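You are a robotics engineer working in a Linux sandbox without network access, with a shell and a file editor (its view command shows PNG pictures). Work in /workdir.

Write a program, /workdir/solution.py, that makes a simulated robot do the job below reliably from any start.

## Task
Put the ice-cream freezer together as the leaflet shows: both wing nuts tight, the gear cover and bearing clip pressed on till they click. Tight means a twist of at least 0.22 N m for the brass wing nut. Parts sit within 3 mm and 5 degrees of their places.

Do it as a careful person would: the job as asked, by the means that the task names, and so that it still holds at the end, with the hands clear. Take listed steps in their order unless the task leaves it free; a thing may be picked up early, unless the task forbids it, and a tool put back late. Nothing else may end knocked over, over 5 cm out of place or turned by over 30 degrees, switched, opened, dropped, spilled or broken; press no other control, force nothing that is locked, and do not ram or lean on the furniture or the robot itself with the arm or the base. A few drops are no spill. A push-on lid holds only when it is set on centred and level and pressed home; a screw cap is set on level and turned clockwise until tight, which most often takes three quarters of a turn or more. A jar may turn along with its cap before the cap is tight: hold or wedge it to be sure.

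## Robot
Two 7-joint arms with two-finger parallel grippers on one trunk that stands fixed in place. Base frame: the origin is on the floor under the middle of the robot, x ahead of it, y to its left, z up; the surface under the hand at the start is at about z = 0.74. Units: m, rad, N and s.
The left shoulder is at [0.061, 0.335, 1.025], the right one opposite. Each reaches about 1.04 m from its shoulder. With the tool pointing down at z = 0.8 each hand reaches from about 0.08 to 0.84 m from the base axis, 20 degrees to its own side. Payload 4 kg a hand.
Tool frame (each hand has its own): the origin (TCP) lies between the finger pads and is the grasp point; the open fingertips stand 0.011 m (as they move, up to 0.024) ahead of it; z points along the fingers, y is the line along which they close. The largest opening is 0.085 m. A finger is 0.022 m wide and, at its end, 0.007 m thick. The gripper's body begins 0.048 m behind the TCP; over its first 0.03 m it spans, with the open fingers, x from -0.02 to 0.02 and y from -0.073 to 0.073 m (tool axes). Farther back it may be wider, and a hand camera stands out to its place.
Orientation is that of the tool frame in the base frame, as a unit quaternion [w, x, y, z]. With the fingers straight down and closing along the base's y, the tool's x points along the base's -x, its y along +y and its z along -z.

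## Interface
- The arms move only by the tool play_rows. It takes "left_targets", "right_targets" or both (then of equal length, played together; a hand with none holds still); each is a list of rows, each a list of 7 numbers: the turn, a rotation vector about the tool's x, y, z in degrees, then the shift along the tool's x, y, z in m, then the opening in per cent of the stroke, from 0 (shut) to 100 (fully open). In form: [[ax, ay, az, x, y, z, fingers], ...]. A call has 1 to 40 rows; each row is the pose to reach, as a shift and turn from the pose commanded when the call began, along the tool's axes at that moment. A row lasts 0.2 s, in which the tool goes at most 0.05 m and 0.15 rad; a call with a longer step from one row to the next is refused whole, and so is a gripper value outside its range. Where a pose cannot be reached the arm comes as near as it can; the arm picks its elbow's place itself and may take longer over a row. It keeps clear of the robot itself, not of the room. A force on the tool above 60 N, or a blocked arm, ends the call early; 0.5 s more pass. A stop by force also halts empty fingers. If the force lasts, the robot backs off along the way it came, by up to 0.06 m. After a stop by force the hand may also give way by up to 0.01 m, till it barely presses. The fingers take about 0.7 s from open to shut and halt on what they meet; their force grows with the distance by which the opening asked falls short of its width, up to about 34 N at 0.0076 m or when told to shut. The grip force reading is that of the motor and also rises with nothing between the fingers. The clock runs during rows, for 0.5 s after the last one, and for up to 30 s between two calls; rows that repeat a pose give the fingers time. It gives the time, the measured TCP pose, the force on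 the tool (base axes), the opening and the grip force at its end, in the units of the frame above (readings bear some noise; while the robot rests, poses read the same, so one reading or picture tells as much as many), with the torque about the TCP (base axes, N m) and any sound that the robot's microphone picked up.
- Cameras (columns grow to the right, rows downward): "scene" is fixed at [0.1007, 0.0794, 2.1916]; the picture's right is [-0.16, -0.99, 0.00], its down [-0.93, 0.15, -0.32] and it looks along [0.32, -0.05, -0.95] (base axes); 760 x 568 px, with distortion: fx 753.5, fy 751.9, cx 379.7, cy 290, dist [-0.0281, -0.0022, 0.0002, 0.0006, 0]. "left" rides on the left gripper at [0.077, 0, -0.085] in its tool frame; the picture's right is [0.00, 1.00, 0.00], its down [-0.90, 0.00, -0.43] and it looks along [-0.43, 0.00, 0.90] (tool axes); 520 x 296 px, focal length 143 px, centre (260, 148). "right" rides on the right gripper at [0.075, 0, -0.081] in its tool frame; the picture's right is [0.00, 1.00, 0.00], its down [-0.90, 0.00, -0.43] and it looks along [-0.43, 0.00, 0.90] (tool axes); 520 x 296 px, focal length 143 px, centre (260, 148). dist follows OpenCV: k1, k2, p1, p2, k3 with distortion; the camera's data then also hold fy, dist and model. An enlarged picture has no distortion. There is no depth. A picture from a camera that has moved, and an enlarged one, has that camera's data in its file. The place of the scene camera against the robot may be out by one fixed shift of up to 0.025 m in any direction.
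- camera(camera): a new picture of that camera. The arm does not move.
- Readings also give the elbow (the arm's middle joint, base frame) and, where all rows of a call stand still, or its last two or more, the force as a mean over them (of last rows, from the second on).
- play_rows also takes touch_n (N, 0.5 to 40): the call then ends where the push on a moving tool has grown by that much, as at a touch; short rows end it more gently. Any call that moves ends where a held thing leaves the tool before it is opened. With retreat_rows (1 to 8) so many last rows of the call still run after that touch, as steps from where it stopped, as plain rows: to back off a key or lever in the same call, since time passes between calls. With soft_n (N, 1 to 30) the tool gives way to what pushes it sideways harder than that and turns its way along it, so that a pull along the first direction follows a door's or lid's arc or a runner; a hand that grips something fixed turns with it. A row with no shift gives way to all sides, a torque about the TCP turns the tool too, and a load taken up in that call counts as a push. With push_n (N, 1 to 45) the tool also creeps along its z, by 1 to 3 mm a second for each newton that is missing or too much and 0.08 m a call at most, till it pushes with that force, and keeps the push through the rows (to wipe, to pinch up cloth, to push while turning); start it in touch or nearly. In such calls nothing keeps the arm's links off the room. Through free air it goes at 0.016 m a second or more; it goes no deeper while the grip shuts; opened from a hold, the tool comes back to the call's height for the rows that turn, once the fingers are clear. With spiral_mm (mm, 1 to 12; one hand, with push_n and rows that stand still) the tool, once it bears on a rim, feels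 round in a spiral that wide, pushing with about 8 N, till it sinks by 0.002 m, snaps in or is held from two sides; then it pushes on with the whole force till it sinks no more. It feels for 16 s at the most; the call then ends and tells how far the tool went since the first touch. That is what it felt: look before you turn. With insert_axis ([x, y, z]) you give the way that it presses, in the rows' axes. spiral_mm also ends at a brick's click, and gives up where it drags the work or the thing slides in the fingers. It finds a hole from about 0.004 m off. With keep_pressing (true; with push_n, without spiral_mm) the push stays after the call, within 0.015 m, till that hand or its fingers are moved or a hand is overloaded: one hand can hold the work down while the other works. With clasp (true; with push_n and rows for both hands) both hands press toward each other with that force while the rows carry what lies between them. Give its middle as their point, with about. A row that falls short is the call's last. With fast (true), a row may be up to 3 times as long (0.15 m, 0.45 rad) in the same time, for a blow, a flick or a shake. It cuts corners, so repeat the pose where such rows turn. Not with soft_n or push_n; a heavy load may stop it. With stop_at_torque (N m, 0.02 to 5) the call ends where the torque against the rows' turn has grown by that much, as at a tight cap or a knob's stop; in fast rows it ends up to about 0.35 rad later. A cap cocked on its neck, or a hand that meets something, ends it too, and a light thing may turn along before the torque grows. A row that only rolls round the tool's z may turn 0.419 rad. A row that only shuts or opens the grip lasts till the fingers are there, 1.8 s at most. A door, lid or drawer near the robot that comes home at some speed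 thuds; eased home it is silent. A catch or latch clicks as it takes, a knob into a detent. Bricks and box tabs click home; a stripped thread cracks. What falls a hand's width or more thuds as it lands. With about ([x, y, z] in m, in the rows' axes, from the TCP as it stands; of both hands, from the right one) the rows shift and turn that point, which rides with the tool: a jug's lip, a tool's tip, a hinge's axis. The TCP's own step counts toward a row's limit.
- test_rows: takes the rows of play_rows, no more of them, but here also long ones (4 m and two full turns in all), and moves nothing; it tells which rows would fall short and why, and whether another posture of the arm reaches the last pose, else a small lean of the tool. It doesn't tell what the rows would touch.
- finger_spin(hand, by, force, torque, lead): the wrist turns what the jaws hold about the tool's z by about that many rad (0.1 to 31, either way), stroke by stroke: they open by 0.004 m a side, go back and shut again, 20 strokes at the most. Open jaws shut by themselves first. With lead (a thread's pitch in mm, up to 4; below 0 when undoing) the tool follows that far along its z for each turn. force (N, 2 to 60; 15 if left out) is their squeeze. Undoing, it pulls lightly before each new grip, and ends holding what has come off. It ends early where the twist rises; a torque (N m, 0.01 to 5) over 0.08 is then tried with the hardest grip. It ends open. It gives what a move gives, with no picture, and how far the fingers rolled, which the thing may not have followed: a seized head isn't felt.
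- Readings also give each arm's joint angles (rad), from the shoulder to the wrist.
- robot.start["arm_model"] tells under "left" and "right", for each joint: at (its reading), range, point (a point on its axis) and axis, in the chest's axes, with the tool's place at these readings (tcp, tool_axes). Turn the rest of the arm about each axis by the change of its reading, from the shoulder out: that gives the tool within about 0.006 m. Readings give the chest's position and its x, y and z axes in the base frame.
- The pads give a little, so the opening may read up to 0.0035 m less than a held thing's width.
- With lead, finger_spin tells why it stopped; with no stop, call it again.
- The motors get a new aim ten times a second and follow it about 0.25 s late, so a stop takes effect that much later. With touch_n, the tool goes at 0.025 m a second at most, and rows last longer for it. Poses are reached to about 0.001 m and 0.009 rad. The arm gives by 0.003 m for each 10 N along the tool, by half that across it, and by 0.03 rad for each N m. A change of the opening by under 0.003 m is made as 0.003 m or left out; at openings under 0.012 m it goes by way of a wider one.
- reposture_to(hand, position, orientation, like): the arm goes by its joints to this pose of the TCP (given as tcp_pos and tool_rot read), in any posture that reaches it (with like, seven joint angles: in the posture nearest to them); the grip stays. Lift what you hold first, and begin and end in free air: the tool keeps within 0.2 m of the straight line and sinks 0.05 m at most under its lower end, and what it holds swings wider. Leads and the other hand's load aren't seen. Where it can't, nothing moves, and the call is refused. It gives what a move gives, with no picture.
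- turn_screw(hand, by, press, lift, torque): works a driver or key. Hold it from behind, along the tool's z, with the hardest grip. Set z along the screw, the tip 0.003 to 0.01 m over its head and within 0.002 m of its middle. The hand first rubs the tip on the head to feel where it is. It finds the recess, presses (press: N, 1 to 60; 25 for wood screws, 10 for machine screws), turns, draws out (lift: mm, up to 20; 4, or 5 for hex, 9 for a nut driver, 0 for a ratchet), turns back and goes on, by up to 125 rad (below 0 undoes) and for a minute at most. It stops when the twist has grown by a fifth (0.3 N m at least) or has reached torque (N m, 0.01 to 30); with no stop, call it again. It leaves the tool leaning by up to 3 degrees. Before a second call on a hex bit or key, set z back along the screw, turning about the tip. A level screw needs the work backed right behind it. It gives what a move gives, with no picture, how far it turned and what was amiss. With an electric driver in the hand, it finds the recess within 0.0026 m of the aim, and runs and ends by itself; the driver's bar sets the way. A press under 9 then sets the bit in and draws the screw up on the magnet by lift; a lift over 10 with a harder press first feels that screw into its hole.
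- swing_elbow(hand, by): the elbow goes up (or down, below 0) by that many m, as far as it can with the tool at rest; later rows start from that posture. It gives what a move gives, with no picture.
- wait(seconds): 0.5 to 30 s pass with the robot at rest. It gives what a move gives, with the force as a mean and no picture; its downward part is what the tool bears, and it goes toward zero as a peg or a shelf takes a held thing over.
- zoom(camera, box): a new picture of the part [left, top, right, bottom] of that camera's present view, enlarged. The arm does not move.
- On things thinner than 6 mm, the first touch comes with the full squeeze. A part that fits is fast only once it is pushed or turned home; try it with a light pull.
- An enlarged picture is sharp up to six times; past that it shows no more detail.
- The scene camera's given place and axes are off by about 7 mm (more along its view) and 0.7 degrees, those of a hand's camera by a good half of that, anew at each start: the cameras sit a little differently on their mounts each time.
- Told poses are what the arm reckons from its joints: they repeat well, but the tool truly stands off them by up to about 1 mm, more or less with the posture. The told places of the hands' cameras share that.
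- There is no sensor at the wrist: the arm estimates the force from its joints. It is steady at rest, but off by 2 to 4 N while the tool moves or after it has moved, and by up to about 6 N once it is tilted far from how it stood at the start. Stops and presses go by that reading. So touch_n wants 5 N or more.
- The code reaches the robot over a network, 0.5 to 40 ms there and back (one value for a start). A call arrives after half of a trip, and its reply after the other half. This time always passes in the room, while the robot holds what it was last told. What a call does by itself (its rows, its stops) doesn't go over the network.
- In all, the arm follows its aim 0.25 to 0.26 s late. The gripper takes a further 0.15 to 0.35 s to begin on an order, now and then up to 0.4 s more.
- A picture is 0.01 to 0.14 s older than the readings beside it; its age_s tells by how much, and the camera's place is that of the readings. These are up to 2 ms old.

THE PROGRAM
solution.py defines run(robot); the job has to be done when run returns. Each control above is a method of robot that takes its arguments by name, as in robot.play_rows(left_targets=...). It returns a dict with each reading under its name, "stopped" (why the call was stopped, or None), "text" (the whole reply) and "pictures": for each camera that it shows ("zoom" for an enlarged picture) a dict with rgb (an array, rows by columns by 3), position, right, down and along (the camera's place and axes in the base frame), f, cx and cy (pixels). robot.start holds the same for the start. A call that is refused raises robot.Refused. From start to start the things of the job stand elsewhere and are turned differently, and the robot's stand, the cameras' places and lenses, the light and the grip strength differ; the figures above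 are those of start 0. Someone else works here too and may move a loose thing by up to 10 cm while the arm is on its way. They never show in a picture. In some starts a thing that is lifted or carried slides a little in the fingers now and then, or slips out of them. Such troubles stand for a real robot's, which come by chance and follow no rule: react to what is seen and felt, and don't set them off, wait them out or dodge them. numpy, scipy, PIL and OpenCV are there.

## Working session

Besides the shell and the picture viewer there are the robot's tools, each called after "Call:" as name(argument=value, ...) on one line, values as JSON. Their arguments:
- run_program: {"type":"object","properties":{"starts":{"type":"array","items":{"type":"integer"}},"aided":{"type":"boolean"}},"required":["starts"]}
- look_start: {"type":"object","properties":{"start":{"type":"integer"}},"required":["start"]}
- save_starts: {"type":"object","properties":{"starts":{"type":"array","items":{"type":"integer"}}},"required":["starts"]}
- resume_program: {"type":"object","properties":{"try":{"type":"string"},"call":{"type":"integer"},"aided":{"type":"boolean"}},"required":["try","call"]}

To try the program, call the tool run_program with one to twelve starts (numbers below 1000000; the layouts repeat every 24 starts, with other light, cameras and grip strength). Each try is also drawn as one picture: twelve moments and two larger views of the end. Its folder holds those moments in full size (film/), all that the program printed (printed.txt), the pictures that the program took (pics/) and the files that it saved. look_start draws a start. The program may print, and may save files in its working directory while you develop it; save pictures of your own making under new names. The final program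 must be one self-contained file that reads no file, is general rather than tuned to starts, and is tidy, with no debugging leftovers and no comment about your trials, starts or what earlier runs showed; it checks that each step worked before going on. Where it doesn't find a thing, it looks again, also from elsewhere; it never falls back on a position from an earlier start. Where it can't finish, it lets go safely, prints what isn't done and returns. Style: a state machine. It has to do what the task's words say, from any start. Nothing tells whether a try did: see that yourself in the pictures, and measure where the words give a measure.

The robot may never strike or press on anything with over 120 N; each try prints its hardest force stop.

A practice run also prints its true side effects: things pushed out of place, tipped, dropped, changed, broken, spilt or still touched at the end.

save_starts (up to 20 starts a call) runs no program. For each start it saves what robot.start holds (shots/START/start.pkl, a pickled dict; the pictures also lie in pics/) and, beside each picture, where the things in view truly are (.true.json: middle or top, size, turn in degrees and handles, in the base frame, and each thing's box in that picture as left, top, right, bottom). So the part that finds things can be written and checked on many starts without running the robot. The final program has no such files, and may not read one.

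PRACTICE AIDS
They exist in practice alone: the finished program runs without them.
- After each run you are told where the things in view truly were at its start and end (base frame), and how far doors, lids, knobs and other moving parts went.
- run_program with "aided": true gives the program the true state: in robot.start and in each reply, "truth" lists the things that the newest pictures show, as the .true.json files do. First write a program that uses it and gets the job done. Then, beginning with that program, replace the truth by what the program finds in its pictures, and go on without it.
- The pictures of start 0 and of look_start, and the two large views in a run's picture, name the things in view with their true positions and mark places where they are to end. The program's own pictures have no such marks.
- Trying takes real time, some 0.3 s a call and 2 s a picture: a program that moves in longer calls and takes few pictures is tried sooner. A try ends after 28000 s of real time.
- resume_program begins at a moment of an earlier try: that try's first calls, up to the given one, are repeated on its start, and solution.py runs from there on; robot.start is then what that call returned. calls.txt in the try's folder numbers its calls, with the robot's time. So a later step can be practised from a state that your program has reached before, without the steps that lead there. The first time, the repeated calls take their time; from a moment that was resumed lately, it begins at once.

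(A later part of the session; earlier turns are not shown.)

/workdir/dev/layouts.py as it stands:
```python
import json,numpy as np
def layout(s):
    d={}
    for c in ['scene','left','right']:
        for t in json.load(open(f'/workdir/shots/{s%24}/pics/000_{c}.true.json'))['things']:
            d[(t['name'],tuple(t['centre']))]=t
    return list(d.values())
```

```bash
cd /workdir; cat src/f_plan.py; sed -n 1,280p src/g_job.py
```

```text
# ---------------------------------------------------------------------------------------------------------- planning

@dataclass(eq=False)
class Plan:
    arm: Arm
    grip: Grip
    hold: np.ndarray            # the tool's pose in the part's frame
    place: np.ndarray = None    # where the part goes
    cost: float = 0.0


def ways_to_hold(kind):
    """Every grip with every heading and lean: the grips, the tool's poses in the part's frame, and their costs."""
    ways = []
    for grip, lean in product(kind.grips, range(-45, 46, 5)):
        if abs(lean) <= grip.lean:
            aside = -np.clip(lean / 5, -grip.toe, grip.toe)
            leaned = pose(aside, z=11 * np.sin(np.radians(abs(lean))), pitch=lean) @ DOWN @ pose(z=-11 - advance(grip.width))
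            cost = grip.cost + abs(lean) / (10 if lean < 0 else 5)
            ways += [(grip, pose(*grip.tips, yaw=heading) @ leaned, cost) for heading in grip.headings]
    grips, holds, costs = zip(*ways)
    return grips, np.array(holds), np.array(costs)


class Room:
    """The things as a cloud of points, to tell how much room a hand has among them."""

    def __init__(self, things, exact):
        clouds = [thing.points for thing in things]
        self.points = np.concatenate(clouds)
        self.slack = np.concatenate([np.full(len(cloud), 0.0 if thing in exact else 4.0)
                                     for thing, cloud in zip(things, clouds)])
        self.loose = self.slack > 0

    def cost(self, tool, grip):
        """For the hand coming straight down to this pose: infinite if it touches, small if it has room to spare."""
        hand = hand_shape(grip.width + grip.play, grip.width, True)
        if apply(tool, hand.points)[:, 2].min() < TABLE + 1:
            return np.inf
        near = norm(self.points[:, :2] - tool[:2, 3], axis=1) < 130 + 250 * norm(tool[:2, 2])
        points, slack, loose, least = self.points[near], self.slack[near], self.loose[near], 12.0
        for rise in (0, 10, 22, 36, 55, 80):
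            above = points[:, 2] > tool[2, 3] + rise - 45
            gaps = hand.gap(apply(inv(shifted(tool, z=rise)), points[above])) - slack[above]
            if gaps.min(initial=1) < 0.5:
                return np.inf
            least = gaps[loose[above]].min(initial=least)
        return (12 - least) / 6


def raised(poses, height):
    return pose(z=height) @ poses


def plan_move(part, places, entry, arms, things):
    """The best way for one hand to take the part and bring it to one of the places, or None."""
    grips, holds, costs = ways_to_hold(part.kind)
    picks, puts = part.pose @ holds, np.array(places)[None] @ holds[:, None]
    lift = 25.0
    totals = np.array([(costs + arm.strain(picks) / 2 + arm.strain(raised(picks, lift)) / 2)[:, None]
                       + arm.strain(puts) / 2 + arm.strain(raised(puts, entry + 6)) for arm in arms])
    fixed = [thing for thing in things if thing.done or thing is part.anchor]
    pick_room = Room(things, fixed + [part] if part.anchor else [part])
    put_room = Room([thing for thing in things if thing is not part], fixed)
    pick_cost = lru_cache(None)(lambda way: pick_room.cost(picks[way], grips[way]))
    best, tried = None, 0
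    for index in np.argsort(totals, axis=None):
        arm, way, place = np.unravel_index(index, totals.shape)
        cost = totals[arm, way, place]
        if cost >= (best.cost if best else np.inf) or tried > 300:
            break
        cost += pick_cost(way)
        if cost < (best.cost if best else np.inf):
            cost, tried = cost + put_room.cost(puts[way, place], grips[way]), tried + 1
            if cost < (best.cost if best else np.inf):
                best = Plan(arms[arm], grips[way], holds[way], places[place], cost)
    return best


def plan_relocation(part, arms, things, suits):
    """A way to put the part down at a free spot near the robot which `suits` accepts, or None."""
    cloud = np.concatenate([thing.points for thing in things if thing is not part])[::3]
    level = part.pose @ inv(part.rest)
    radius = norm(part.points[:, :2] - level[:2, 3], axis=1).max()
    spots = []
    for x, y in product(range(430, 700, 30), range(-420, 421, 30)):
        distance = norm(cloud[:, :2] - (x, y), axis=1)
        free = min(distance.min() - radius, distance[cloud[:, 2] > TABLE + 60].min() - 70)
        if free > 15 and x - radius > 385:
            spots.append((abs(y) + x - 3 * min(free, 50), x, y))
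    home, plan = part.pose, None
    for _, x, y in sorted(spots)[:25]:
        places = [pose(x, y, TABLE, yaw=a) @ part.rest for a in ALL_ROUND]
        plan = plan_move(part, places, 20, arms, things)
        if plan:
            part.pose = plan.place
            plan = plan if suits() else None
            part.pose = home
        if plan:
            break
    return plan


def nut_pose(tub_pose, x):
    """The upright tool over the nut on the stud at x, with its camera facing away from the robot."""
    return pose(*apply(tub_pose, (x, 0, NUT_ON + 60))) @ DOWN


def studs_in_reach(tub_pose, arms, spare):
    return all(min(arm.stretch(nut_pose(tub_pose, x)) for arm in arms) < REACH - spare for x in (STUD, -STUD))


def plan_shift(tub, arms, things):
    """The smallest slide and turn of the tub that lets the hands stand upright over both studs, or None."""
    others = [thing for thing in things if not thing.done]
    cloud, room = np.concatenate([thing.points for thing in others]), Room(things, [tub])
    cloud = cloud[norm(cloud[:, :2] - tub.pose[:2, 3], axis=1) < 260]
    grips, holds, costs = ways_to_hold(TUB)
    shifts = []
    for change in product(range(0, -121, -15), range(-60, 61, 15), range(-90, 91, 15)):
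        goal = slid(tub.pose, change)
        if studs_in_reach(goal, arms, 12):
            clip = min(arm.stretch(nut_pose(goal @ pose(yaw=90), BEARING)) for arm in arms)
            shifts.append((np.hypot(*change[:2]) / 25 + abs(change[2]) / 30 + max(clip - 700, 0) / 25, change))
    for _, change in sorted(shifts):
        path = np.array([slid(tub.pose, np.multiply(change, share)) for share in np.linspace(0, 1, 9)])
        gaps = [tub.shape.gap(apply(inv(where), cloud)).min(initial=99) for where in path]
        if min(gaps) < min(10, gaps[0]):
            continue
        totals = np.array([3 * costs + arm.strain(raised(path[None] @ holds[:, None], 30)).max(1) for arm in arms])
        for index in np.argsort(totals, axis=None)[:20]:
            arm, way = np.unravel_index(index, totals.shape)
            loose = Room(others, [])
            if totals[arm, way] + room.cost(tub.pose @ holds[way], grips[way]) + max(
                    loose.cost(where @ holds[way], grips[way]) for where in path[2::2]) < np.inf:
                return Plan(arms[arm], grips[way], holds[way], path[-1])
    return None


def slid(where, change):
    return shifted(where, *change[:2]) @ pose(yaw=change[2])


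# ----------------------------------------------------------------------------------------------------------- the job

TOUCH = 7.0                             # N: the push that counts as a touch
SEEN = 0.38                             # the share of its edges that a thing must show in a close picture
IN_HAND = (4, 0.5, 4, 1, 8, 2)          # how a part can slide between the fingers, in the tool frame
TIGHT = 0.32                            # N m: what a nut must be measured to bear
MOST_TROUBLES = 6                       # in one step


class Job:
    """The state machine. Each state is a method that does one thing, checks it, and returns the next state."""

    def __init__(self, robot):
        self.robot = robot
        self.arms = [Arm(robot, "left"), Arm(robot, "right")]
        self.things = []
        self.todo = [(step, places) for step in STEPS for places in step.places]
        self.finger_views = {}
        self.calibrated = False
        self.arm, self.part, self.plan = self.arms[0], None, None
        self.place = None           # where the part goes, in its base's frame; None if it is only moved aside
        self.origin = self.held = self.held_as_seen = None
        self.troubles = self.surveys = self.attempts = 0

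    def run(self):
        state = self.wake
        while state:
            try:
                state = state()
            except (Trouble, self.robot.Refused) as trouble:
                print(f"Trouble: {trouble}")
                self.troubles += 1
                state = self.recover if self.troubles <= MOST_TROUBLES else self.give_up

    # what the states share

    def find(self, kind):
        for thing in self.things:
            if thing.kind is kind:
                return thing
        raise Trouble(f"the {kind.name} was not found")

    def loose(self, kind):
        return [thing for thing in self.things if thing.kind is kind and not thing.done]

    @property
    def step(self):
        return self.todo[0][0]

    @property
    def base(self):
        return self.find(self.step.base)

    def safe_height(self, arm, tool):
        """The height at which the tool, turned like this, and its load pass over everything."""
        top = max([TABLE + 175] + [thing.points[:, 2].max() for thing in self.things if thing is not arm.load])
        hang = 25.0 if arm.load is None else -(apply(arm.load.local, arm.load.shape.points) @ tool[2, :3]).min()
        return top + 20 + max(hang, 25.0)

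    def travel(self, arm, goal, opening=None):
        """Goes to the goal with the other arm out of the way."""
        for other in self.arms:
            if other is not arm:
                self.park(other)
        self.arm = arm
        self.go(arm, goal, opening)

    def go(self, arm, goal, opening=None):
        """Goes up, across and down."""
        if norm((arm.pose - goal)[:3, 3]) < 2 and norm(turn_of(inv(arm.pose) @ goal)) < 1 and opening is None:
            return
        height = max(self.safe_height(arm, arm.pose), self.safe_height(arm, goal))
        corners = [shifted(end, z=height - end[2, 3]) for end in (arm.pose, goal) if end[2, 3] < height - 1]
        arm.move(*corners, goal, opening=opening)
        self.check_hold(arm)

    @staticmethod
    def parking(arm):
        return pose(400, 450 * arm.sign, 1080) @ DOWN

    def park(self, arm):
        if norm(arm.pose - self.parking(arm)) > 10:
            self.go(arm, self.parking(arm))

    def holds(self, arm):
        return arm.load is not None and arm.width > max(self.plan.grip.width - 5, 1.5)

    def check_hold(self, arm):
        if arm.load is not None and not self.holds(arm):
            raise Trouble(f"the {arm.load.kind.name} has slipped out of the fingers")

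    def look_down_on(self, arm, point, size, turned_like, higher=0.0):
        self.travel(arm, arm.over(point, turned_like, self.safe_height(arm, turned_like) + higher))
        return arm.look(point, size)

    def height(self, goal):
        return self.arm.pose[2, 3] - goal[2, 3]

    def lower(self, goal, height, step):
        """Lowers the tool to that height above the goal, unless it meets something. Gives the height left."""
        for _ in range(4):
            before = self.height(goal)
            self.arm.glide(shifted(goal, z=height), step, touch_n=TOUCH)
            self.check_hold(self.arm)
            if not self.arm.stopped or before - self.height(goal) < 1.5:
                break
        return self.height(goal)

    def sink(self, seat, entries):
        """Lowers the held part to its seat, feeling round wherever it catches. Tells whether it got there."""
        for entry in (*entries, 0):
            for height, step in ((entry + 9, 5), (entry + 4, 2.5), (entry - 4, 1.5)):
                if self.height(seat) > height + 1 and self.lower(seat, height, step) > height + 1.5:
                    break
            if self.height(seat) > max(entry - 2.5, 1.8):
                self.arm.push(10, spiral_mm=4)
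                self.check_hold(self.arm)
                if self.height(seat) > max(entry - 1.5, 1.8):
                    return False
        return self.height(seat) > -4

    def seen_in_hand(self, view):
        """Where the picture puts the held part, in the tool frame; None if it does not show it."""
        part, kept = self.part, self.part.local
        pads = self.arm.pose @ pose(z=advance(self.plan.grip.width) + 3)
        share = fit(part, [view], self.things, IN_HAND, COARSE[1:], pads)
        seen, part.local = part.local, kept
        return seen if share > 0.3 else None

    def follow_slide(self):
        """Compares the held part with how it looked when it was taken, and takes account of any slide."""
        part = self.part
        seen = self.seen_in_hand(self.arm.look(part.middle, 2.2 * part.shape.size))
        if seen is not None and self.held_as_seen is not None:
            part.local = seen @ inv(self.held_as_seen) @ self.held
            if norm(apply(part.local, part.shape.points) - apply(self.held, part.shape.points), axis=1).max() < 1.2:
                part.local = self.held

    def let_go(self, anchor):
        arm, part, grip = self.arm, self.part, self.plan.grip
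        part.ride_on(anchor)
        arm.load = None
        arm.set_fingers(grip.width + grip.play)
        arm.move(shifted(arm.pose, z=max(30.0, part.points[:, 2].max() + 40 - arm.pose[2, 3])), step=20)

    # finding things

    def wake(self):
        """Moves the hands aside and finds, from its own fingers, how each camera sits."""
        for arm in self.arms:
            self.park(arm)
        for arm in self.arms:
            arm.set_fingers(45)
            view, results = arm.look(apply(arm.pose, (0, 0, -3)), 60), []
            for offset in product((-6, 0, 6), repeat=3):
                arm.mount = rigid(arm.told_mount, CAMERA + offset)
                results.append((fit_mount(arm, [view], (2.5, 1.5, 1, 0.6, 0.4, 0.25)), arm.mount))
            share, arm.mount = max(results, key=lambda result: result[0])
            if share < 0.5:
                raise Trouble(f"the {arm.side} camera does not show the fingers")
            self.finger_views[arm] = [view]
        return self.survey

    def survey(self):
        """Looks over the whole table, each time from other spots, and finds every part that is not yet in place."""
        dx, dy = ((0, 0), (50, -60), (-40, 60))[self.surveys % 3]
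        self.surveys += 1
        views = []
        for arm in self.arms:
            for x, y in ((510, 450), (770, 450), (770, 270), (770, 90), (510, 90), (510, 270)):
                spot = np.array([x + dx, arm.sign * (y + dy), TABLE])
                self.travel(arm, arm.over(spot, pose(pitch=-20 if x > 600 else 0) @ DOWN, 1100), STROKE)
                views.append(arm.look(spot, 340))
        search = Search(views, [])
        self.find_tub(search)
        self.find_parts(search)
        return self.choose if self.calibrated else self.calibrate

    def find_tub(self, search):
        built = [thing for thing in self.things if thing.done]
        if not built:
            tub = Thing(TUB, pose(z=TABLE))
            if not search.locate(tub):
                raise Trouble("the tub was not found")
            tub.pose = pose(*tub.pose[:3, 3], yaw=wrap(yaw_of(tub.pose) + 45, 180) - 45)
            tub.done, built = True, [tub]
            self.things.append(tub)
        elif search.refit(built[0], built[1:]) < 0.5:
            tub, yaw = built[0], yaw_of(built[0].pose)
            if not search.locate(tub, built[1:]):
                raise Trouble("the tub was not found again")
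            tub.pose = pose(*tub.pose[:3, 3], yaw=yaw + wrap(yaw_of(tub.pose) - yaw, 180))
        for thing in built:
            search.add(thing)

    def find_parts(self, search):
        for kind in (CAN, STAND, SCRAPER, DASHER, FRAME, LID, CRANK, COVER, GEAR, SPACER, CLIP, NUT):
            if kind is SCRAPER:
                stands = [thing for thing in search.known if thing.kind is STAND]
                guesses = [Thing(kind, stand.pose @ at, stand) for stand in stands for at in ON_STAND]
            else:
                guesses = [thing for thing in self.loose(kind) if thing.anchor and thing.anchor.done]
            for _ in range(kind.count - sum(thing.kind is kind for thing in search.known)):
                while guesses and search.refit(guesses[0]) < 0.43:
                    guesses.pop(0)
                if guesses:
                    search.add(guesses.pop(0))
                elif kind is not SCRAPER and search.locate(thing := Thing(kind, pose(z=TABLE) @ kind.rest)):
                    search.add(thing)
        self.things = search.known

    def calibrate(self):
        """Refines the cameras' mounts by looking at the tub with the wrist turned three ways."""
        tub = self.find(TUB)
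        for arm in self.arms[::-1]:
            views, first = [], arm.mount
            for turn in (-120, 0, 120):
                self.travel(arm, pose(*tub.pose[:2, 3], 1010, yaw=arm.bearing(tub.pose @ DOWN) + turn) @ DOWN)
                views.append(arm.look(apply(tub.pose, (0, 0, 120)), 250))
            if fit_mount(arm, self.finger_views[arm], COARSE, tub, views) < 0.55:
                arm.mount = first
                raise Trouble("the tub is not where it was")
        self.calibrated = True
        return self.choose

    # deciding

    def choose(self):
        """Picks the next thing to move, and the way to hold it."""
        if not self.todo:
            return self.inspect
        for nut in self.loose(NUT):
            for index, (step, places) in enumerate(self.todo[:2]):
                if step.kind is NUT and norm((self.find(TUB).pose @ places[0] - nut.pose)[:2, 3]) < 4:
                    self.part, self.place = nut, places[0]
                    self.todo.insert(0, self.todo.pop(index))
                    return self.run_down
        if self.step.kind is CAN and not studs_in_reach(self.base.pose, self.arms, 4):
            self.part, self.plan, self.place = self.base, plan_shift(self.base, self.arms, self.things), None
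        elif not (self.step.kind is FRAME and self.choose_early()):
            self.choose_part()
        if self.plan is None:
            raise Trouble(f"there is no way to take the {self.part.kind.name}")
        self.attempts = 0
        return self.approach

    def choose_part(self):
        step, base = self.step, self.base
        parts, entries = self.loose(step.kind), [entry for entry in self.todo if entry[0] is step]
        if not parts:
            raise Trouble(f"the {step.kind.name} was not found")

        def direct(part, places):
            return plan_move(part, [base.pose @ place for place in places], step.entries[0], self.arms, self.things)

        plans = {(i, j): direct(part, entry[1]) for i, part in enumerate(parts) for j, entry in enumerate(entries)}
        costs = {pair: plan.cost if plan else 100 for pair, plan in plans.items()}
        i, j = min(plans, key=lambda pair: 1.01 * costs[pair] + costs.get((1 - pair[0], 1 - pair[1]), 0))
        self.todo.insert(0, self.todo.pop(j))
        self.part, self.plan = parts[i], plans[i, j]
        self.place = inv(base.pose) @ self.plan.place if self.plan else None
        if self.plan is None and step.kind is not SCRAPER:
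            self.plan = plan_relocation(self.part, self.arms, self.things, lambda: direct(self.part, entries[j][1]))

    def choose_early(self):
        """Picks a later part that would be hard to get at under the frame and the crank, to move it aside now."""
        frame = Thing(FRAME, self.base.pose @ self.todo[0][1][0])
        crank = Thing(CRANK, frame.pose @ STEPS[-3].places[0][0] @ STEPS[-3].rests[0])
        frame.done = crank.done = True
        later = [thing for thing in self.things if thing.kind not in (FRAME, CRANK)] + [frame, crank]
        for step in STEPS[-2:]:
            for part in self.loose(step.kind):
                def direct():
                    return plan_move(part, [frame.pose @ place for place in step.places[0]], step.entries[0], self.arms, later)
                if not direct() and (plan := plan_relocation(part, self.arms, self.things, direct)):
                    self.part, self.plan, self.place = part, plan, None
                    return True
        return False
```

```bash
cd /workdir; sed -n 280,560p src/g_job.py; cat dev/hook.py dev/smoke.py build.sh
```

```text
        return False

    # taking a part

    def approach(self):
        """Brings the hand over the part, and looks until two pictures agree on where it lies."""
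        arm, part, grip = self.plan.arm, self.part, self.plan.grip
        rise = max(30.0, part.points[:, 2].max() + 40 - (part.pose @ self.plan.hold)[2, 3])
        self.travel(arm, shifted(part.pose @ self.plan.hold, z=rise), grip.width + grip.play)
        for look in range(4):
            before = part.pose
            turns = (0, -15, 15, -30, 30) if look == 0 and part.kind in (GEAR, NUT, CLIP) else (0,)
            share, _ = best_fit(part, [before @ inv(part.rest) @ pose(yaw=a) @ part.rest for a in turns],
                                [arm.look(part.middle, 2.4 * part.shape.size)], self.things, FLAT, COARSE)
            if share < SEEN:
                break
            if look and norm((part.pose - before)[:3, 3]) < 1:
                return self.grasp
            arm.move(shifted(part.pose @ self.plan.hold, z=rise - 6))
        raise Trouble(f"the {part.kind.name} is not where it was")

    def grasp(self):
        arm, part, grip = self.arm, self.part, self.plan.grip
        pick = part.pose @ self.plan.hold
        if self.lower(pick, 8, 5) > 10 or self.lower(pick, 0, 3) > 2.5:
            raise Trouble(f"the fingers met something on their way down to the {part.kind.name}")
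        arm.set_fingers(0)
        if abs(arm.width - grip.width) > 3.2:
            raise Trouble(f"the fingers did not close on the {part.kind.name}")
        if part.kind is TUB:
            return self.slide_tub
        view = arm.look(part.middle, 2.2 * part.shape.size)
        fit(part, [view], self.things)
        self.origin = part.pose, part.anchor
        part.ride_on(arm)
        arm.load, self.held = part, part.local
        self.held_as_seen = self.seen_in_hand(view)
        return self.lift

    def lift(self):
        arm, part = self.arm, self.part
        upright = arm.pose
        if part.kind is SCRAPER:
            upright = pose(*part.pose[:3, 3], yaw=yaw_of(part.pose)) @ inv(part.local)
        arm.move(shifted(upright, z=2), shifted(upright, z=25), step=10)
        self.check_hold(arm)
        return self.set_down if self.place is None else self.aim

    def slide_tub(self):
        """Eases the tub off the table by its wall, and slides it to where both studs are within reach."""
        arm, tub, grip = self.arm, self.part, self.plan.grip
        hold = inv(tub.pose) @ arm.pose
        change = (*(self.plan.place - tub.pose)[:2, 3], wrap(yaw_of(self.plan.place) - yaw_of(tub.pose)))
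        path = [slid(tub.pose, np.multiply(change, share)) @ hold for share in np.linspace(0, 1, 30)]
        arm.play([shifted(tool, z=5) for tool in path] + path[-1:] * 2)
        tub.pose = arm.pose @ inv(hold)
        tub.pose = pose(*tub.pose[:2, 3], TABLE, yaw=yaw_of(tub.pose))
        arm.set_fingers(grip.width + grip.play)
        top = apply(tub.pose, (0, 0, 120))
        if fit(tub, [self.look_down_on(arm, top, 280, arm.pose, 40)], self.things, (8, 8, 0, 0, 0, 8), (8, 6) + COARSE) < 0.5:
            raise Trouble("the tub is not where it was slid to")
        return self.choose

    # putting it down

    def aim(self):
        """Looks at the tub, and from straight above at what takes the part."""
        arm, step, base, tub = self.arm, self.step, self.base, self.find(TUB)
        seat, views = base.pose @ self.place @ inv(self.part.local), []
        for spot in step.spots or [(*self.place[:2, 3], 175)]:
            if not views:
                self.travel(arm, arm.over(apply(base.pose, spot), seat, self.safe_height(arm, seat)))
                if fit(tub, [arm.look(apply(tub.pose, (0, 0, 125)), 250)], self.things, FLAT, COARSE) < SEEN:
                    raise Trouble("the tub is not where it was")
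            views.append(self.look_down_on(arm, apply(base.pose, spot), step.window, seat))
        guesses = [base.pose @ pose(yaw=a) for a in ((0, -18, 18, -36, 36) if base.kind is DASHER else (0,))]
        if best_fit(base, guesses, views, self.things, (3, 3, 0, 0, 0, 4 if step.spots else 0), COARSE[2:])[0] < 0.3:
            raise Trouble(f"the {base.kind.name} is not where it was")
        return self.insert

    def insert(self):
        arm, step, part = self.arm, self.step, self.part
        place = self.base.pose @ self.place
        self.travel(arm, shifted(place @ inv(part.local), z=step.entries[0] + 18))
        self.follow_slide()
        seat = place @ inv(part.local)
        arm.move(shifted(seat, z=step.entries[0] + 12))
        if self.sink(seat, step.entries):
            return self.press if step.click else self.release
        self.attempts += 1
        if self.attempts % 2 == 0:
            raise Trouble(f"the {part.kind.name} does not go in")
        arm.move(shifted(arm.pose, z=step.entries[0] + 12 - self.height(seat)), step=10)
        return self.aim

    def set_down(self):
        """Puts the part down on the table, at the planned spot."""
        self.lay(self.plan.place, None)
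        return self.choose

    def put_back(self):
        self.lay(*self.origin)
        return self.survey

    def lay(self, where, anchor):
        arm, part = self.arm, self.part
        self.travel(arm, shifted(where @ inv(part.local), z=35))
        self.follow_slide()
        seat = where @ inv(part.local)
        arm.move(shifted(seat, z=28))
        self.sink(seat, (17,) if anchor else ())
        part.pose = where
        self.let_go(anchor)

    def release(self):
        self.let_go(self.base)
        self.part.rest = np.eye(4)
        return self.run_down if self.step.kind is NUT else self.check

    def press(self):
        """Presses the part home, first in the grip and then with the fingertips, until it clicks."""
        arm, part = self.arm, self.part
        arm.push(20, 12)
        clicked = "click" in arm.heard
        self.let_go(self.base)
        top = apply(self.base.pose @ self.place, (0, 0, part.shape.points[:, 2].max()))
        tool = rigid(arm.pose[:3, :3], top) @ pose(z=-11 - advance(0))
        for force in (28, 36, 44):
            if not clicked:
                arm.move(shifted(tool, z=12), opening=0)
                self.lower(tool, -6, 1.5)
                clicked = "click" in arm.heard
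            if not clicked:
                arm.push(force, 12)
                clicked = "click" in arm.heard
        arm.move(shifted(arm.pose, z=20))
        if not clicked:
            raise Trouble(f"the {part.kind.name} does not click home")
        self.place = self.place @ pose(z=-self.step.click)
        return self.check

    # the wing nuts

    def see_nut(self):
        """Fits the nut on its stud. Gives its height in the tub's frame."""
        nut = self.part
        nut.pose = pose(*nut.pose[:3, 3], yaw=yaw_of(nut.pose))
        view = self.arm.look(nut.middle, 60)
        for turns in ((0,), range(0, 180, 20)):
            guesses = [pose(*nut.pose[:3, 3], yaw=yaw_of(nut.pose) + a) for a in turns]
            if best_fit(nut, guesses, [view], self.things, (1.5, 1.5, 1.5, 0, 0, 15), COARSE[2:])[0] > 0.55:
                return nut.pose[2, 3] - TABLE
            nut.pose = guesses[0]
        raise Trouble("the wing nut is not on its stud")

    def behind_wings(self, angle, opening):
        """Sets the fingers round the nut, that far behind its wings. Gives how far the wrist can turn from there."""
        arm, nut = self.arm, self.part
        bearing = arm.bearing(nut.pose @ DOWN)
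        turn = wrap(yaw_of(nut.pose) + 90 + angle - bearing - 40, 180) + 40
        tool = pose(*nut.pose[:3, 3], yaw=bearing + turn) @ pose(z=12.5) @ DOWN @ pose(z=-11 - advance(opening))
        arm.roll(arm.coordinates(arm.pose)[3] - bearing - turn, 23)
        if self.lower(tool, 0, 3) > 2.5:
            raise Trouble("the fingers met something on their way down to the wing nut")
        arm.set_fingers(opening)
        return turn + 110

    def run_down(self):
        """Sweeps the wings round with half-closed fingers, which ride over them once the nut bears."""
        nut = self.part
        above = pose(*nut.pose[:3, 3]) @ pose(z=58) @ DOWN
        arm = min(self.arms, key=lambda arm: max(arm.stretch(above), REACH if arm is self.arm else REACH + 1))
        self.travel(arm, above, 56)
        height = self.see_nut()
        for _ in range(24):
            near = height < NUT_HOME + 1.8
            sweep = min(self.behind_wings(50, 38), 145 if near else 205)
            arm.roll(sweep, 8 if near else 23, PITCH * sweep / 360, **({"stop_at_torque": 0.45} if near else {}))
            expected = yaw_of(arm.pose) + 90 - 25
            arm.set_fingers(56)
            nut.pose = pose(*nut.pose[:2, 3], nut.pose[2, 3] - PITCH * sweep / 400, yaw=expected)
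            height = self.see_nut()
            if near and 8 < (yaw_of(nut.pose) - expected) % 180 < 135:
                return self.tighten
        raise Trouble("the wing nut does not run down its thread")

    def tighten(self):
        """Turns the nut on in small steps, and measures the twist by how it falls when the fingers let go."""
        arm = self.arm
        for _ in range(4):
            self.behind_wings(75, 28)
            arm.roll(20, 10)
            free = arm.torque
            for _ in range(12):
                arm.roll(3, 3)
                if arm.torque - free > TIGHT + 0.15:
                    break
            loaded = arm.torque
            arm.set_fingers(56)
            twist_borne = loaded - arm.torque
            self.see_nut()
            if twist_borne > TIGHT:
                self.place = inv(self.base.pose) @ pose(*apply(self.base.pose, (*self.place[:2, 3], NUT_HOME)),
                                                        yaw=yaw_of(self.part.pose))
                return self.check
        return self.run_down

    # checking

    def check(self):
        """Looks whether the part sits in its place. One that does not is taken up again."""
        arm, part, step = self.arm, self.part, self.step
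        place = self.base.pose @ self.place
        part.pose = place @ step.rests[0]
        size = 2.4 * part.shape.size
        self.travel(arm, shifted(arm.pose, z=max(0, self.safe_height(arm, arm.pose) - arm.pose[2, 3])), 60)
        views = [arm.look(part.middle, size), self.look_down_on(arm, part.middle, size, arm.pose, 10)]
        share, rest = best_fit(part, [place @ rest for rest in step.rests], views, self.things,
                               (2, 2, 2, 25 if step.kind is CRANK else 2, 2, 4), COARSE[2:])
        miss = inv(rest) @ part.pose
        if share < 0.25 or share > SEEN and norm(miss[:3, 3]) > 4.5:
            raise Trouble(f"the {part.kind.name} is not in its place")
        part.pose = place if step.kind is FRAME else pose(*part.pose[:2, 3], place[2, 3], yaw=yaw_of(part.pose)) @ step.rests[0]
        if step.kind is CAN:
            part.pose = pose(*part.pose[:3, 3], yaw=yaw_of(self.base.pose))
        part.done = True
        self.todo.pop(0)
        self.troubles = 0
        return self.choose

    def inspect(self):
        return self.finish

    def finish(self):
        for arm in self.arms:
            self.park(arm)
        print("The freezer is put together.")

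    # when something has gone wrong

    def recover(self):
        """Gets the hand clear, puts back what it still holds, and starts again from a fresh look."""
        arm = self.arm
        if not self.holds(arm):
            if arm.load is not None:
                arm.load.ride_on(None)
            arm.load = None
            if self.plan:
                arm.set_fingers(max(arm.width, self.plan.grip.width + self.plan.grip.play))
        rise = self.safe_height(arm, arm.pose) - arm.pose[2, 3]
        if rise > 0:
            arm.play(arm.line(arm.pose, shifted(arm.pose, z=rise), 20))
        for each in self.arms:
            if each.cramped:
                each.unwind(self.parking(each))
        if arm.load is not None:
            return self.put_back
        return self.survey if len(self.finger_views) == len(self.arms) else self.wake

    def give_up(self):
        """Lets go safely and says what is left undone."""
        with suppress(Trouble, self.robot.Refused):
            if self.holds(self.arm):
                self.lay(*self.origin)
        for arm in self.arms:
            with suppress(Trouble, self.robot.Refused):
                if not self.holds(arm):
                    arm.load = None
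                    arm.set_fingers(min(arm.width + 12, STROKE))
                    self.park(arm)
        print("Not done: " + ", ".join(step.kind.name for step, _ in self.todo))


def run(robot):
    Job(robot).run()


# ================= development hooks =================
import pickle, time, traceback, os
AIDED_SURVEY = True
LOG = open('log.txt', 'w', buffering=1); VIEWS = []; FITS = []; G = dict(truth=[], t=0, job=None, state='', n=0)
NAMES = {'wooden freezer tub': TUB, 'cream cylinder': CAN, 'dasher': DASHER, 'white scraper': SCRAPER, 'cylinder lid': LID, 'blue gear frame': FRAME,
         'black spacer': SPACER, 'brass crown gear': GEAR, 'freezer crank': CRANK, 'brass wing nut': NUT, 'blue gear cover': COVER, 'black bearing clip': CLIP}
def L(*a): print(f"[{G['n']:3d} {G['t']:6.1f}]", *a, file=LOG)
def f1(v, n=1): return '(' + ' '.join(f'{x:.{n}f}' for x in np.ravel(v)) + ')'
def P6(T): return f1(np.r_[T[:3, 3], Rotation.from_matrix(T[:3, :3]).as_euler('ZYX', degrees=True)])
def true_pose(t):
    k = NAMES[t['name']]; c = np.array(t['centre']) * 1000; z = t['foot_top_z'][0] * 1000; yaw = t['yaw']
    if k is FRAME: return pose(*c[:2], z, yaw=yaw) @ pose(y=-37)
    if k is SCRAPER: return pose(*c, yaw=yaw, pitch=t['tilt']) @ pose(-6.2, z=46)
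    if k is CRANK: return pose(*c[:2], 740, yaw=yaw - 68.6) @ pose(-29.4, 26.7) @ k.rest
    return pose(*c[:2], z, yaw=yaw)
def near_truth(th):
    c = [t for t in G['truth'] if NAMES.get(t['name']) is th.kind]
    return min(c, key=lambda t: norm(np.array(t['centre']) * 1000 - th.middle)) if c else None
def tstr(th):
    t = near_truth(th)
    return '' if t is None else f"TRUE {f1(true_pose(t)[:3, 3], 0)} yaw {t['yaw']:.0f} tilt {t['tilt']}"
class Spy:
    def __init__(s, r): s.r = r; s.start = r.start; s.Refused = r.Refused; G['truth'] = r.start.get('truth') or []
    def __getattr__(s, name):
        fn = getattr(s.r, name)
        def call(**k):
            G['n'] += 1
            r = fn(**k); G['t'] = r.get('time', G['t'])
            if r.get('truth'): G['truth'] = r['truth']
            if name not in ('camera', 'zoom'):
                h = k.get('hand') or ('left' if 'left_targets' in k else 'right'); rows = k.get(h + '_targets', [])
                o = {a: (np.round(b, 2).tolist() if not isinstance(b, str) else b) for a, b in k.items() if 'targets' not in a and a != 'hand'}
                x = {a: b for a, b in r.items() if not (a.split('_')[0] in ('left', 'right') or a.startswith('chest') or 'joints allow' in a or a in ('text', 'time', 'truth', 'pictures', 'stopped', 'stops so far'))}
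                q = r[h + '_tool_rot']; T = rigid(Rotation.from_quat(q[1:] + q[:1]).as_matrix(), 1000 * np.array(r[h + '_tcp_pos']))
                err = ''
                if rows and G.get('from') is not None:
                    w = G['from'] @ twist(np.r_[np.array(rows[-1][3:6]) * 1000, rows[-1][:3]]); err = 'e' + f1(np.r_[T[:3, 3] - w[:3, 3], turn_of(T @ inv(w))])
                L(' ', h[0], name if name != 'play_rows' else f'{len(rows)}r', o or '', P6(T @ DOWN), err, 'F' + f1(r[h + '_ft_force'], 0), f"Tz{r[h + '_ft_torque'][2]:.2f} w{1000 * r[h + '_grip_width']:.1f} J{np.degrees(r[h + '_joint angles'][5]):.0f},{np.degrees(r[h + '_joint angles'][6]):.0f},{1000 * r[h + '_elbow'][2]:.0f}", r['stopped'] or '', x or '')
            return r
        return call
_read = Arm.read
def read(s, r): _read(s, r); G.setdefault('last', {})[s.side] = s.pose
Arm.read = read
_pr = Spy.__getattr__
def ga(s, name):
    c = _pr(s, name)
    def call(**k):
        G['from'] = G['last']['left' if 'left_targets' in k else 'right'] if name == 'play_rows' else None
        return c(**k)
    return call
Spy.__getattr__ = ga
_view_of = Arm.view_of
def view_of(s, p):
    v = _view_of(s, p); v.id = len(VIEWS)
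    VIEWS.append(dict(rgb=v.rgb, f=p['f'], cx=p['cx'], cy=p['cy'], side=s.side, tool=v.tool, width=v.width, mount=s.mount, truth=G['truth'], state=G['state'], call=G['n'], told_mount=s.told_mount))
    return v
Arm.view_of = view_of
def snap(things): return [(t.kind.name, t.pose, t.rest, t.done) for t in things]
_fit = fit
def fit(th, views, others, freedom=FLAT, blurs=FINE, about=None):
    a = th.pose; r = _fit(th, views, others, freedom, blurs, about); d = inv(a) @ th.pose
    if G.get('quiet'): return r
    FITS.append(dict(kind=th.kind.name, before=a, after=th.pose, rest=th.rest, views=[v.id for v in views], others=snap([o for o in others if o is not th]), freedom=freedom, blurs=blurs, share=r, state=G['state'], mounts={x.side: x.mount for x in G['job'].arms}))
    L(f'  FIT#{len(FITS) - 1}', th.kind.name, [v.id for v in views], f'share {r:.2f}', 'd' + f1(np.r_[d[:3, 3], turn_of(d)]), P6(th.pose), tstr(th))
    return r
_best = best_fit
def best_fit(th, guesses, views, others, freedom, blurs):
    q = G.get('quiet'); G['quiet'] = True; r = _best(th, guesses, views, others, freedom, blurs); G['quiet'] = q
    keep = th.pose; th.pose = r[1]; fit(th, views, others, freedom, blurs); th.pose = keep
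    return r
_loc = Search.locate
def locate(s, th, riders=()):
    G['quiet'] = True; r = _loc(s, th, riders); G['quiet'] = False; keep = th.pose; L('  LOCATE', r); s.refit(th, riders); th.pose = keep
    return r
Search.locate = locate
_fm = fit_mount
def fit_mount(arm, fv, blurs, thing=None, views=()):
    r = _fm(arm, fv, blurs, thing, views)
    if thing: L('  MOUNT', arm.side, f'{r:.2f}', P6(inv(rigid(arm.told_mount, CAMERA)) @ arm.mount), P6(thing.pose), tstr(thing))
    return r
_sink = Job.sink
def sink(s, seat, entries):
    r = _sink(s, seat, entries); L('  SUNK', s.part.kind.name, r, f'{s.height(seat):.1f}', 'off', f1((s.arm.pose - seat)[:2, 3])); return r
Job.sink = sink
_fs = Job.follow_slide
def follow_slide(s):
    _fs(s); d = s.part.local @ inv(s.held)
    if s.part.local is not s.held: L('  SLIDE', s.part.kind.name, f1(np.r_[d[:3, 3], turn_of(d)]))
Job.follow_slide = follow_slide
SNAPS = []
_print = print
def print(*a, **k):
    _print(*a, **k) if k or not str(a[0]).startswith('Trouble') else None
    if not k: L('!!', *a)
def dev_run(robot):
    job = G['job'] = Job(Spy(robot))
    for name in STATES:
        def wrapped(fn=getattr(job, name), name=name):
            G['state'] = name
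            t0 = time.process_time()
            if name == 'choose': SNAPS.append(dict(call=G['n'], mounts={x.side: x.mount for x in job.arms}, todo=[(STEPS.index(a), [i for i, p in enumerate(a.places) if p is b][0]) for a, b in job.todo], things=[(*x, job.things.index(t.anchor) if t.anchor in job.things else None) for x, t in zip(snap(job.things), job.things)]))
            L('==', name, job.todo[0][0].kind.name if job.todo else '')
            r = fn()
            if name == 'choose' and r == job.approach:
                L('  PLAN', job.plan.arm.side, 'reloc' * (job.place is None), job.part.kind.name, f'cost {job.plan.cost:.1f}', P6(job.part.pose @ job.plan.hold @ DOWN), '->', P6(job.plan.place @ job.plan.hold @ DOWN), f'cpu {time.process_time() - t0:.1f}')
            return r
        setattr(job, name, wrapped)
    try: job.run()
    except Exception: L(traceback.format_exc()); print(traceback.format_exc()[-700:])
    finally:
        pickle.dump(dict(views=VIEWS, fits=FITS, snaps=SNAPS, told={x.side: x.told_mount.tolist() for x in job.arms}, things=snap(job.things), mounts={x.side: x.mount for x in job.arms}), open('dev.pkl', 'wb'))
        print('left', len(job.todo), 't', G['t'])
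run = dev_run
STATES = 'wake survey calibrate choose approach grasp lift slide_tub aim insert set_down put_back release press run_down tighten check inspect finish recover give_up'.split()
"""kinematic stand-in robot, to catch programming errors before a real try"""
import sys,os,pickle,copy; os.chdir('/tmp'); sys.path.insert(0,'/workdir')
from solution import *
import solution
from layouts import layout
class Fake:
    class Refused(Exception): pass
    def __init__(s,k):
        s.start=pickle.load(open(f'/workdir/shots/{k}/start.pkl','rb')); s.start['truth']=layout(k); s.r=dict(s.start); s.r['time']=0; s.T={}; s.M={}
        for h in('left','right'):
            q=s.r[h+'_tool_rot']; s.T[h]=rigid(Rotation.from_quat(list(q[1:])+[q[0]]).as_matrix(),1000*np.array(s.r[h+'_tcp_pos'])); s.M[h]=s.T[h][:3,:3].T@picture_axes(s.start['pictures'][h])
    def play_rows(s,**k):
        h='left' if 'left_targets' in k else 'right'; rows=np.array(k[h+'_targets']); assert 1<=len(rows)<=40 and 0<=rows[:,6].min() and rows[:,6].max()<=100
        Ts=[np.eye(4)]+[twist(np.r_[r[3:6]*1000,r[:3]]) for r in rows]
        for a,b in zip(Ts,Ts[1:]): d=inv(a)@b; assert norm(d[:3,3])<=50 and norm(turn_of(d))<=8.59,(d[:3,3],turn_of(d))
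        s.T[h]=s.T[h]@Ts[-1]; q=Rotation.from_matrix(s.T[h][:3,:3]).as_quat(); s.r=dict(s.r); s.r['time']+=0.2*len(rows)+0.5
        s.r.update({h+'_tcp_pos':list(s.T[h][:3,3]/1000),h+'_tool_rot':[q[3],*q[:3]],h+'_grip_width':rows[-1,6]*0.00085}); return s.r
    def finger_spin(s,**k): return s.r
    def wait(s,**k): return s.r
    def camera(s,camera):
        R=s.T[camera][:3,:3]@s.M[camera]; p=dict(rgb=np.zeros((296,520,3),np.uint8),right=R[:,0],down=R[:,1],along=R[:,2],f=143.,cx=260.,cy=148.); return dict(pictures={camera:p})
    def zoom(s,camera,box):
        assert 0<=box[0]<box[2]<=520 and 0<=box[1]<box[3]<=296,box
        p=s.camera(camera)['pictures'][camera]; k=520/(box[2]-box[0]); p.update(f=143*k,cx=(260-box[0])*k,cy=(148-box[1])*k); return dict(pictures={'zoom':p})
run(Fake(int(sys.argv[1])))
#!/bin/bash
# build.sh [extra dev files...]  : no args = final program
cd /workdir; cat src/*.py > solution.py; cp solution.py dev/sol.py
for f in "$@"; do cat dev/$f.py >> solution.py; done
python -m pyflakes solution.py 2>/dev/null; python -c "import ast;ast.parse(open('/workdir/solution.py').read())"
```

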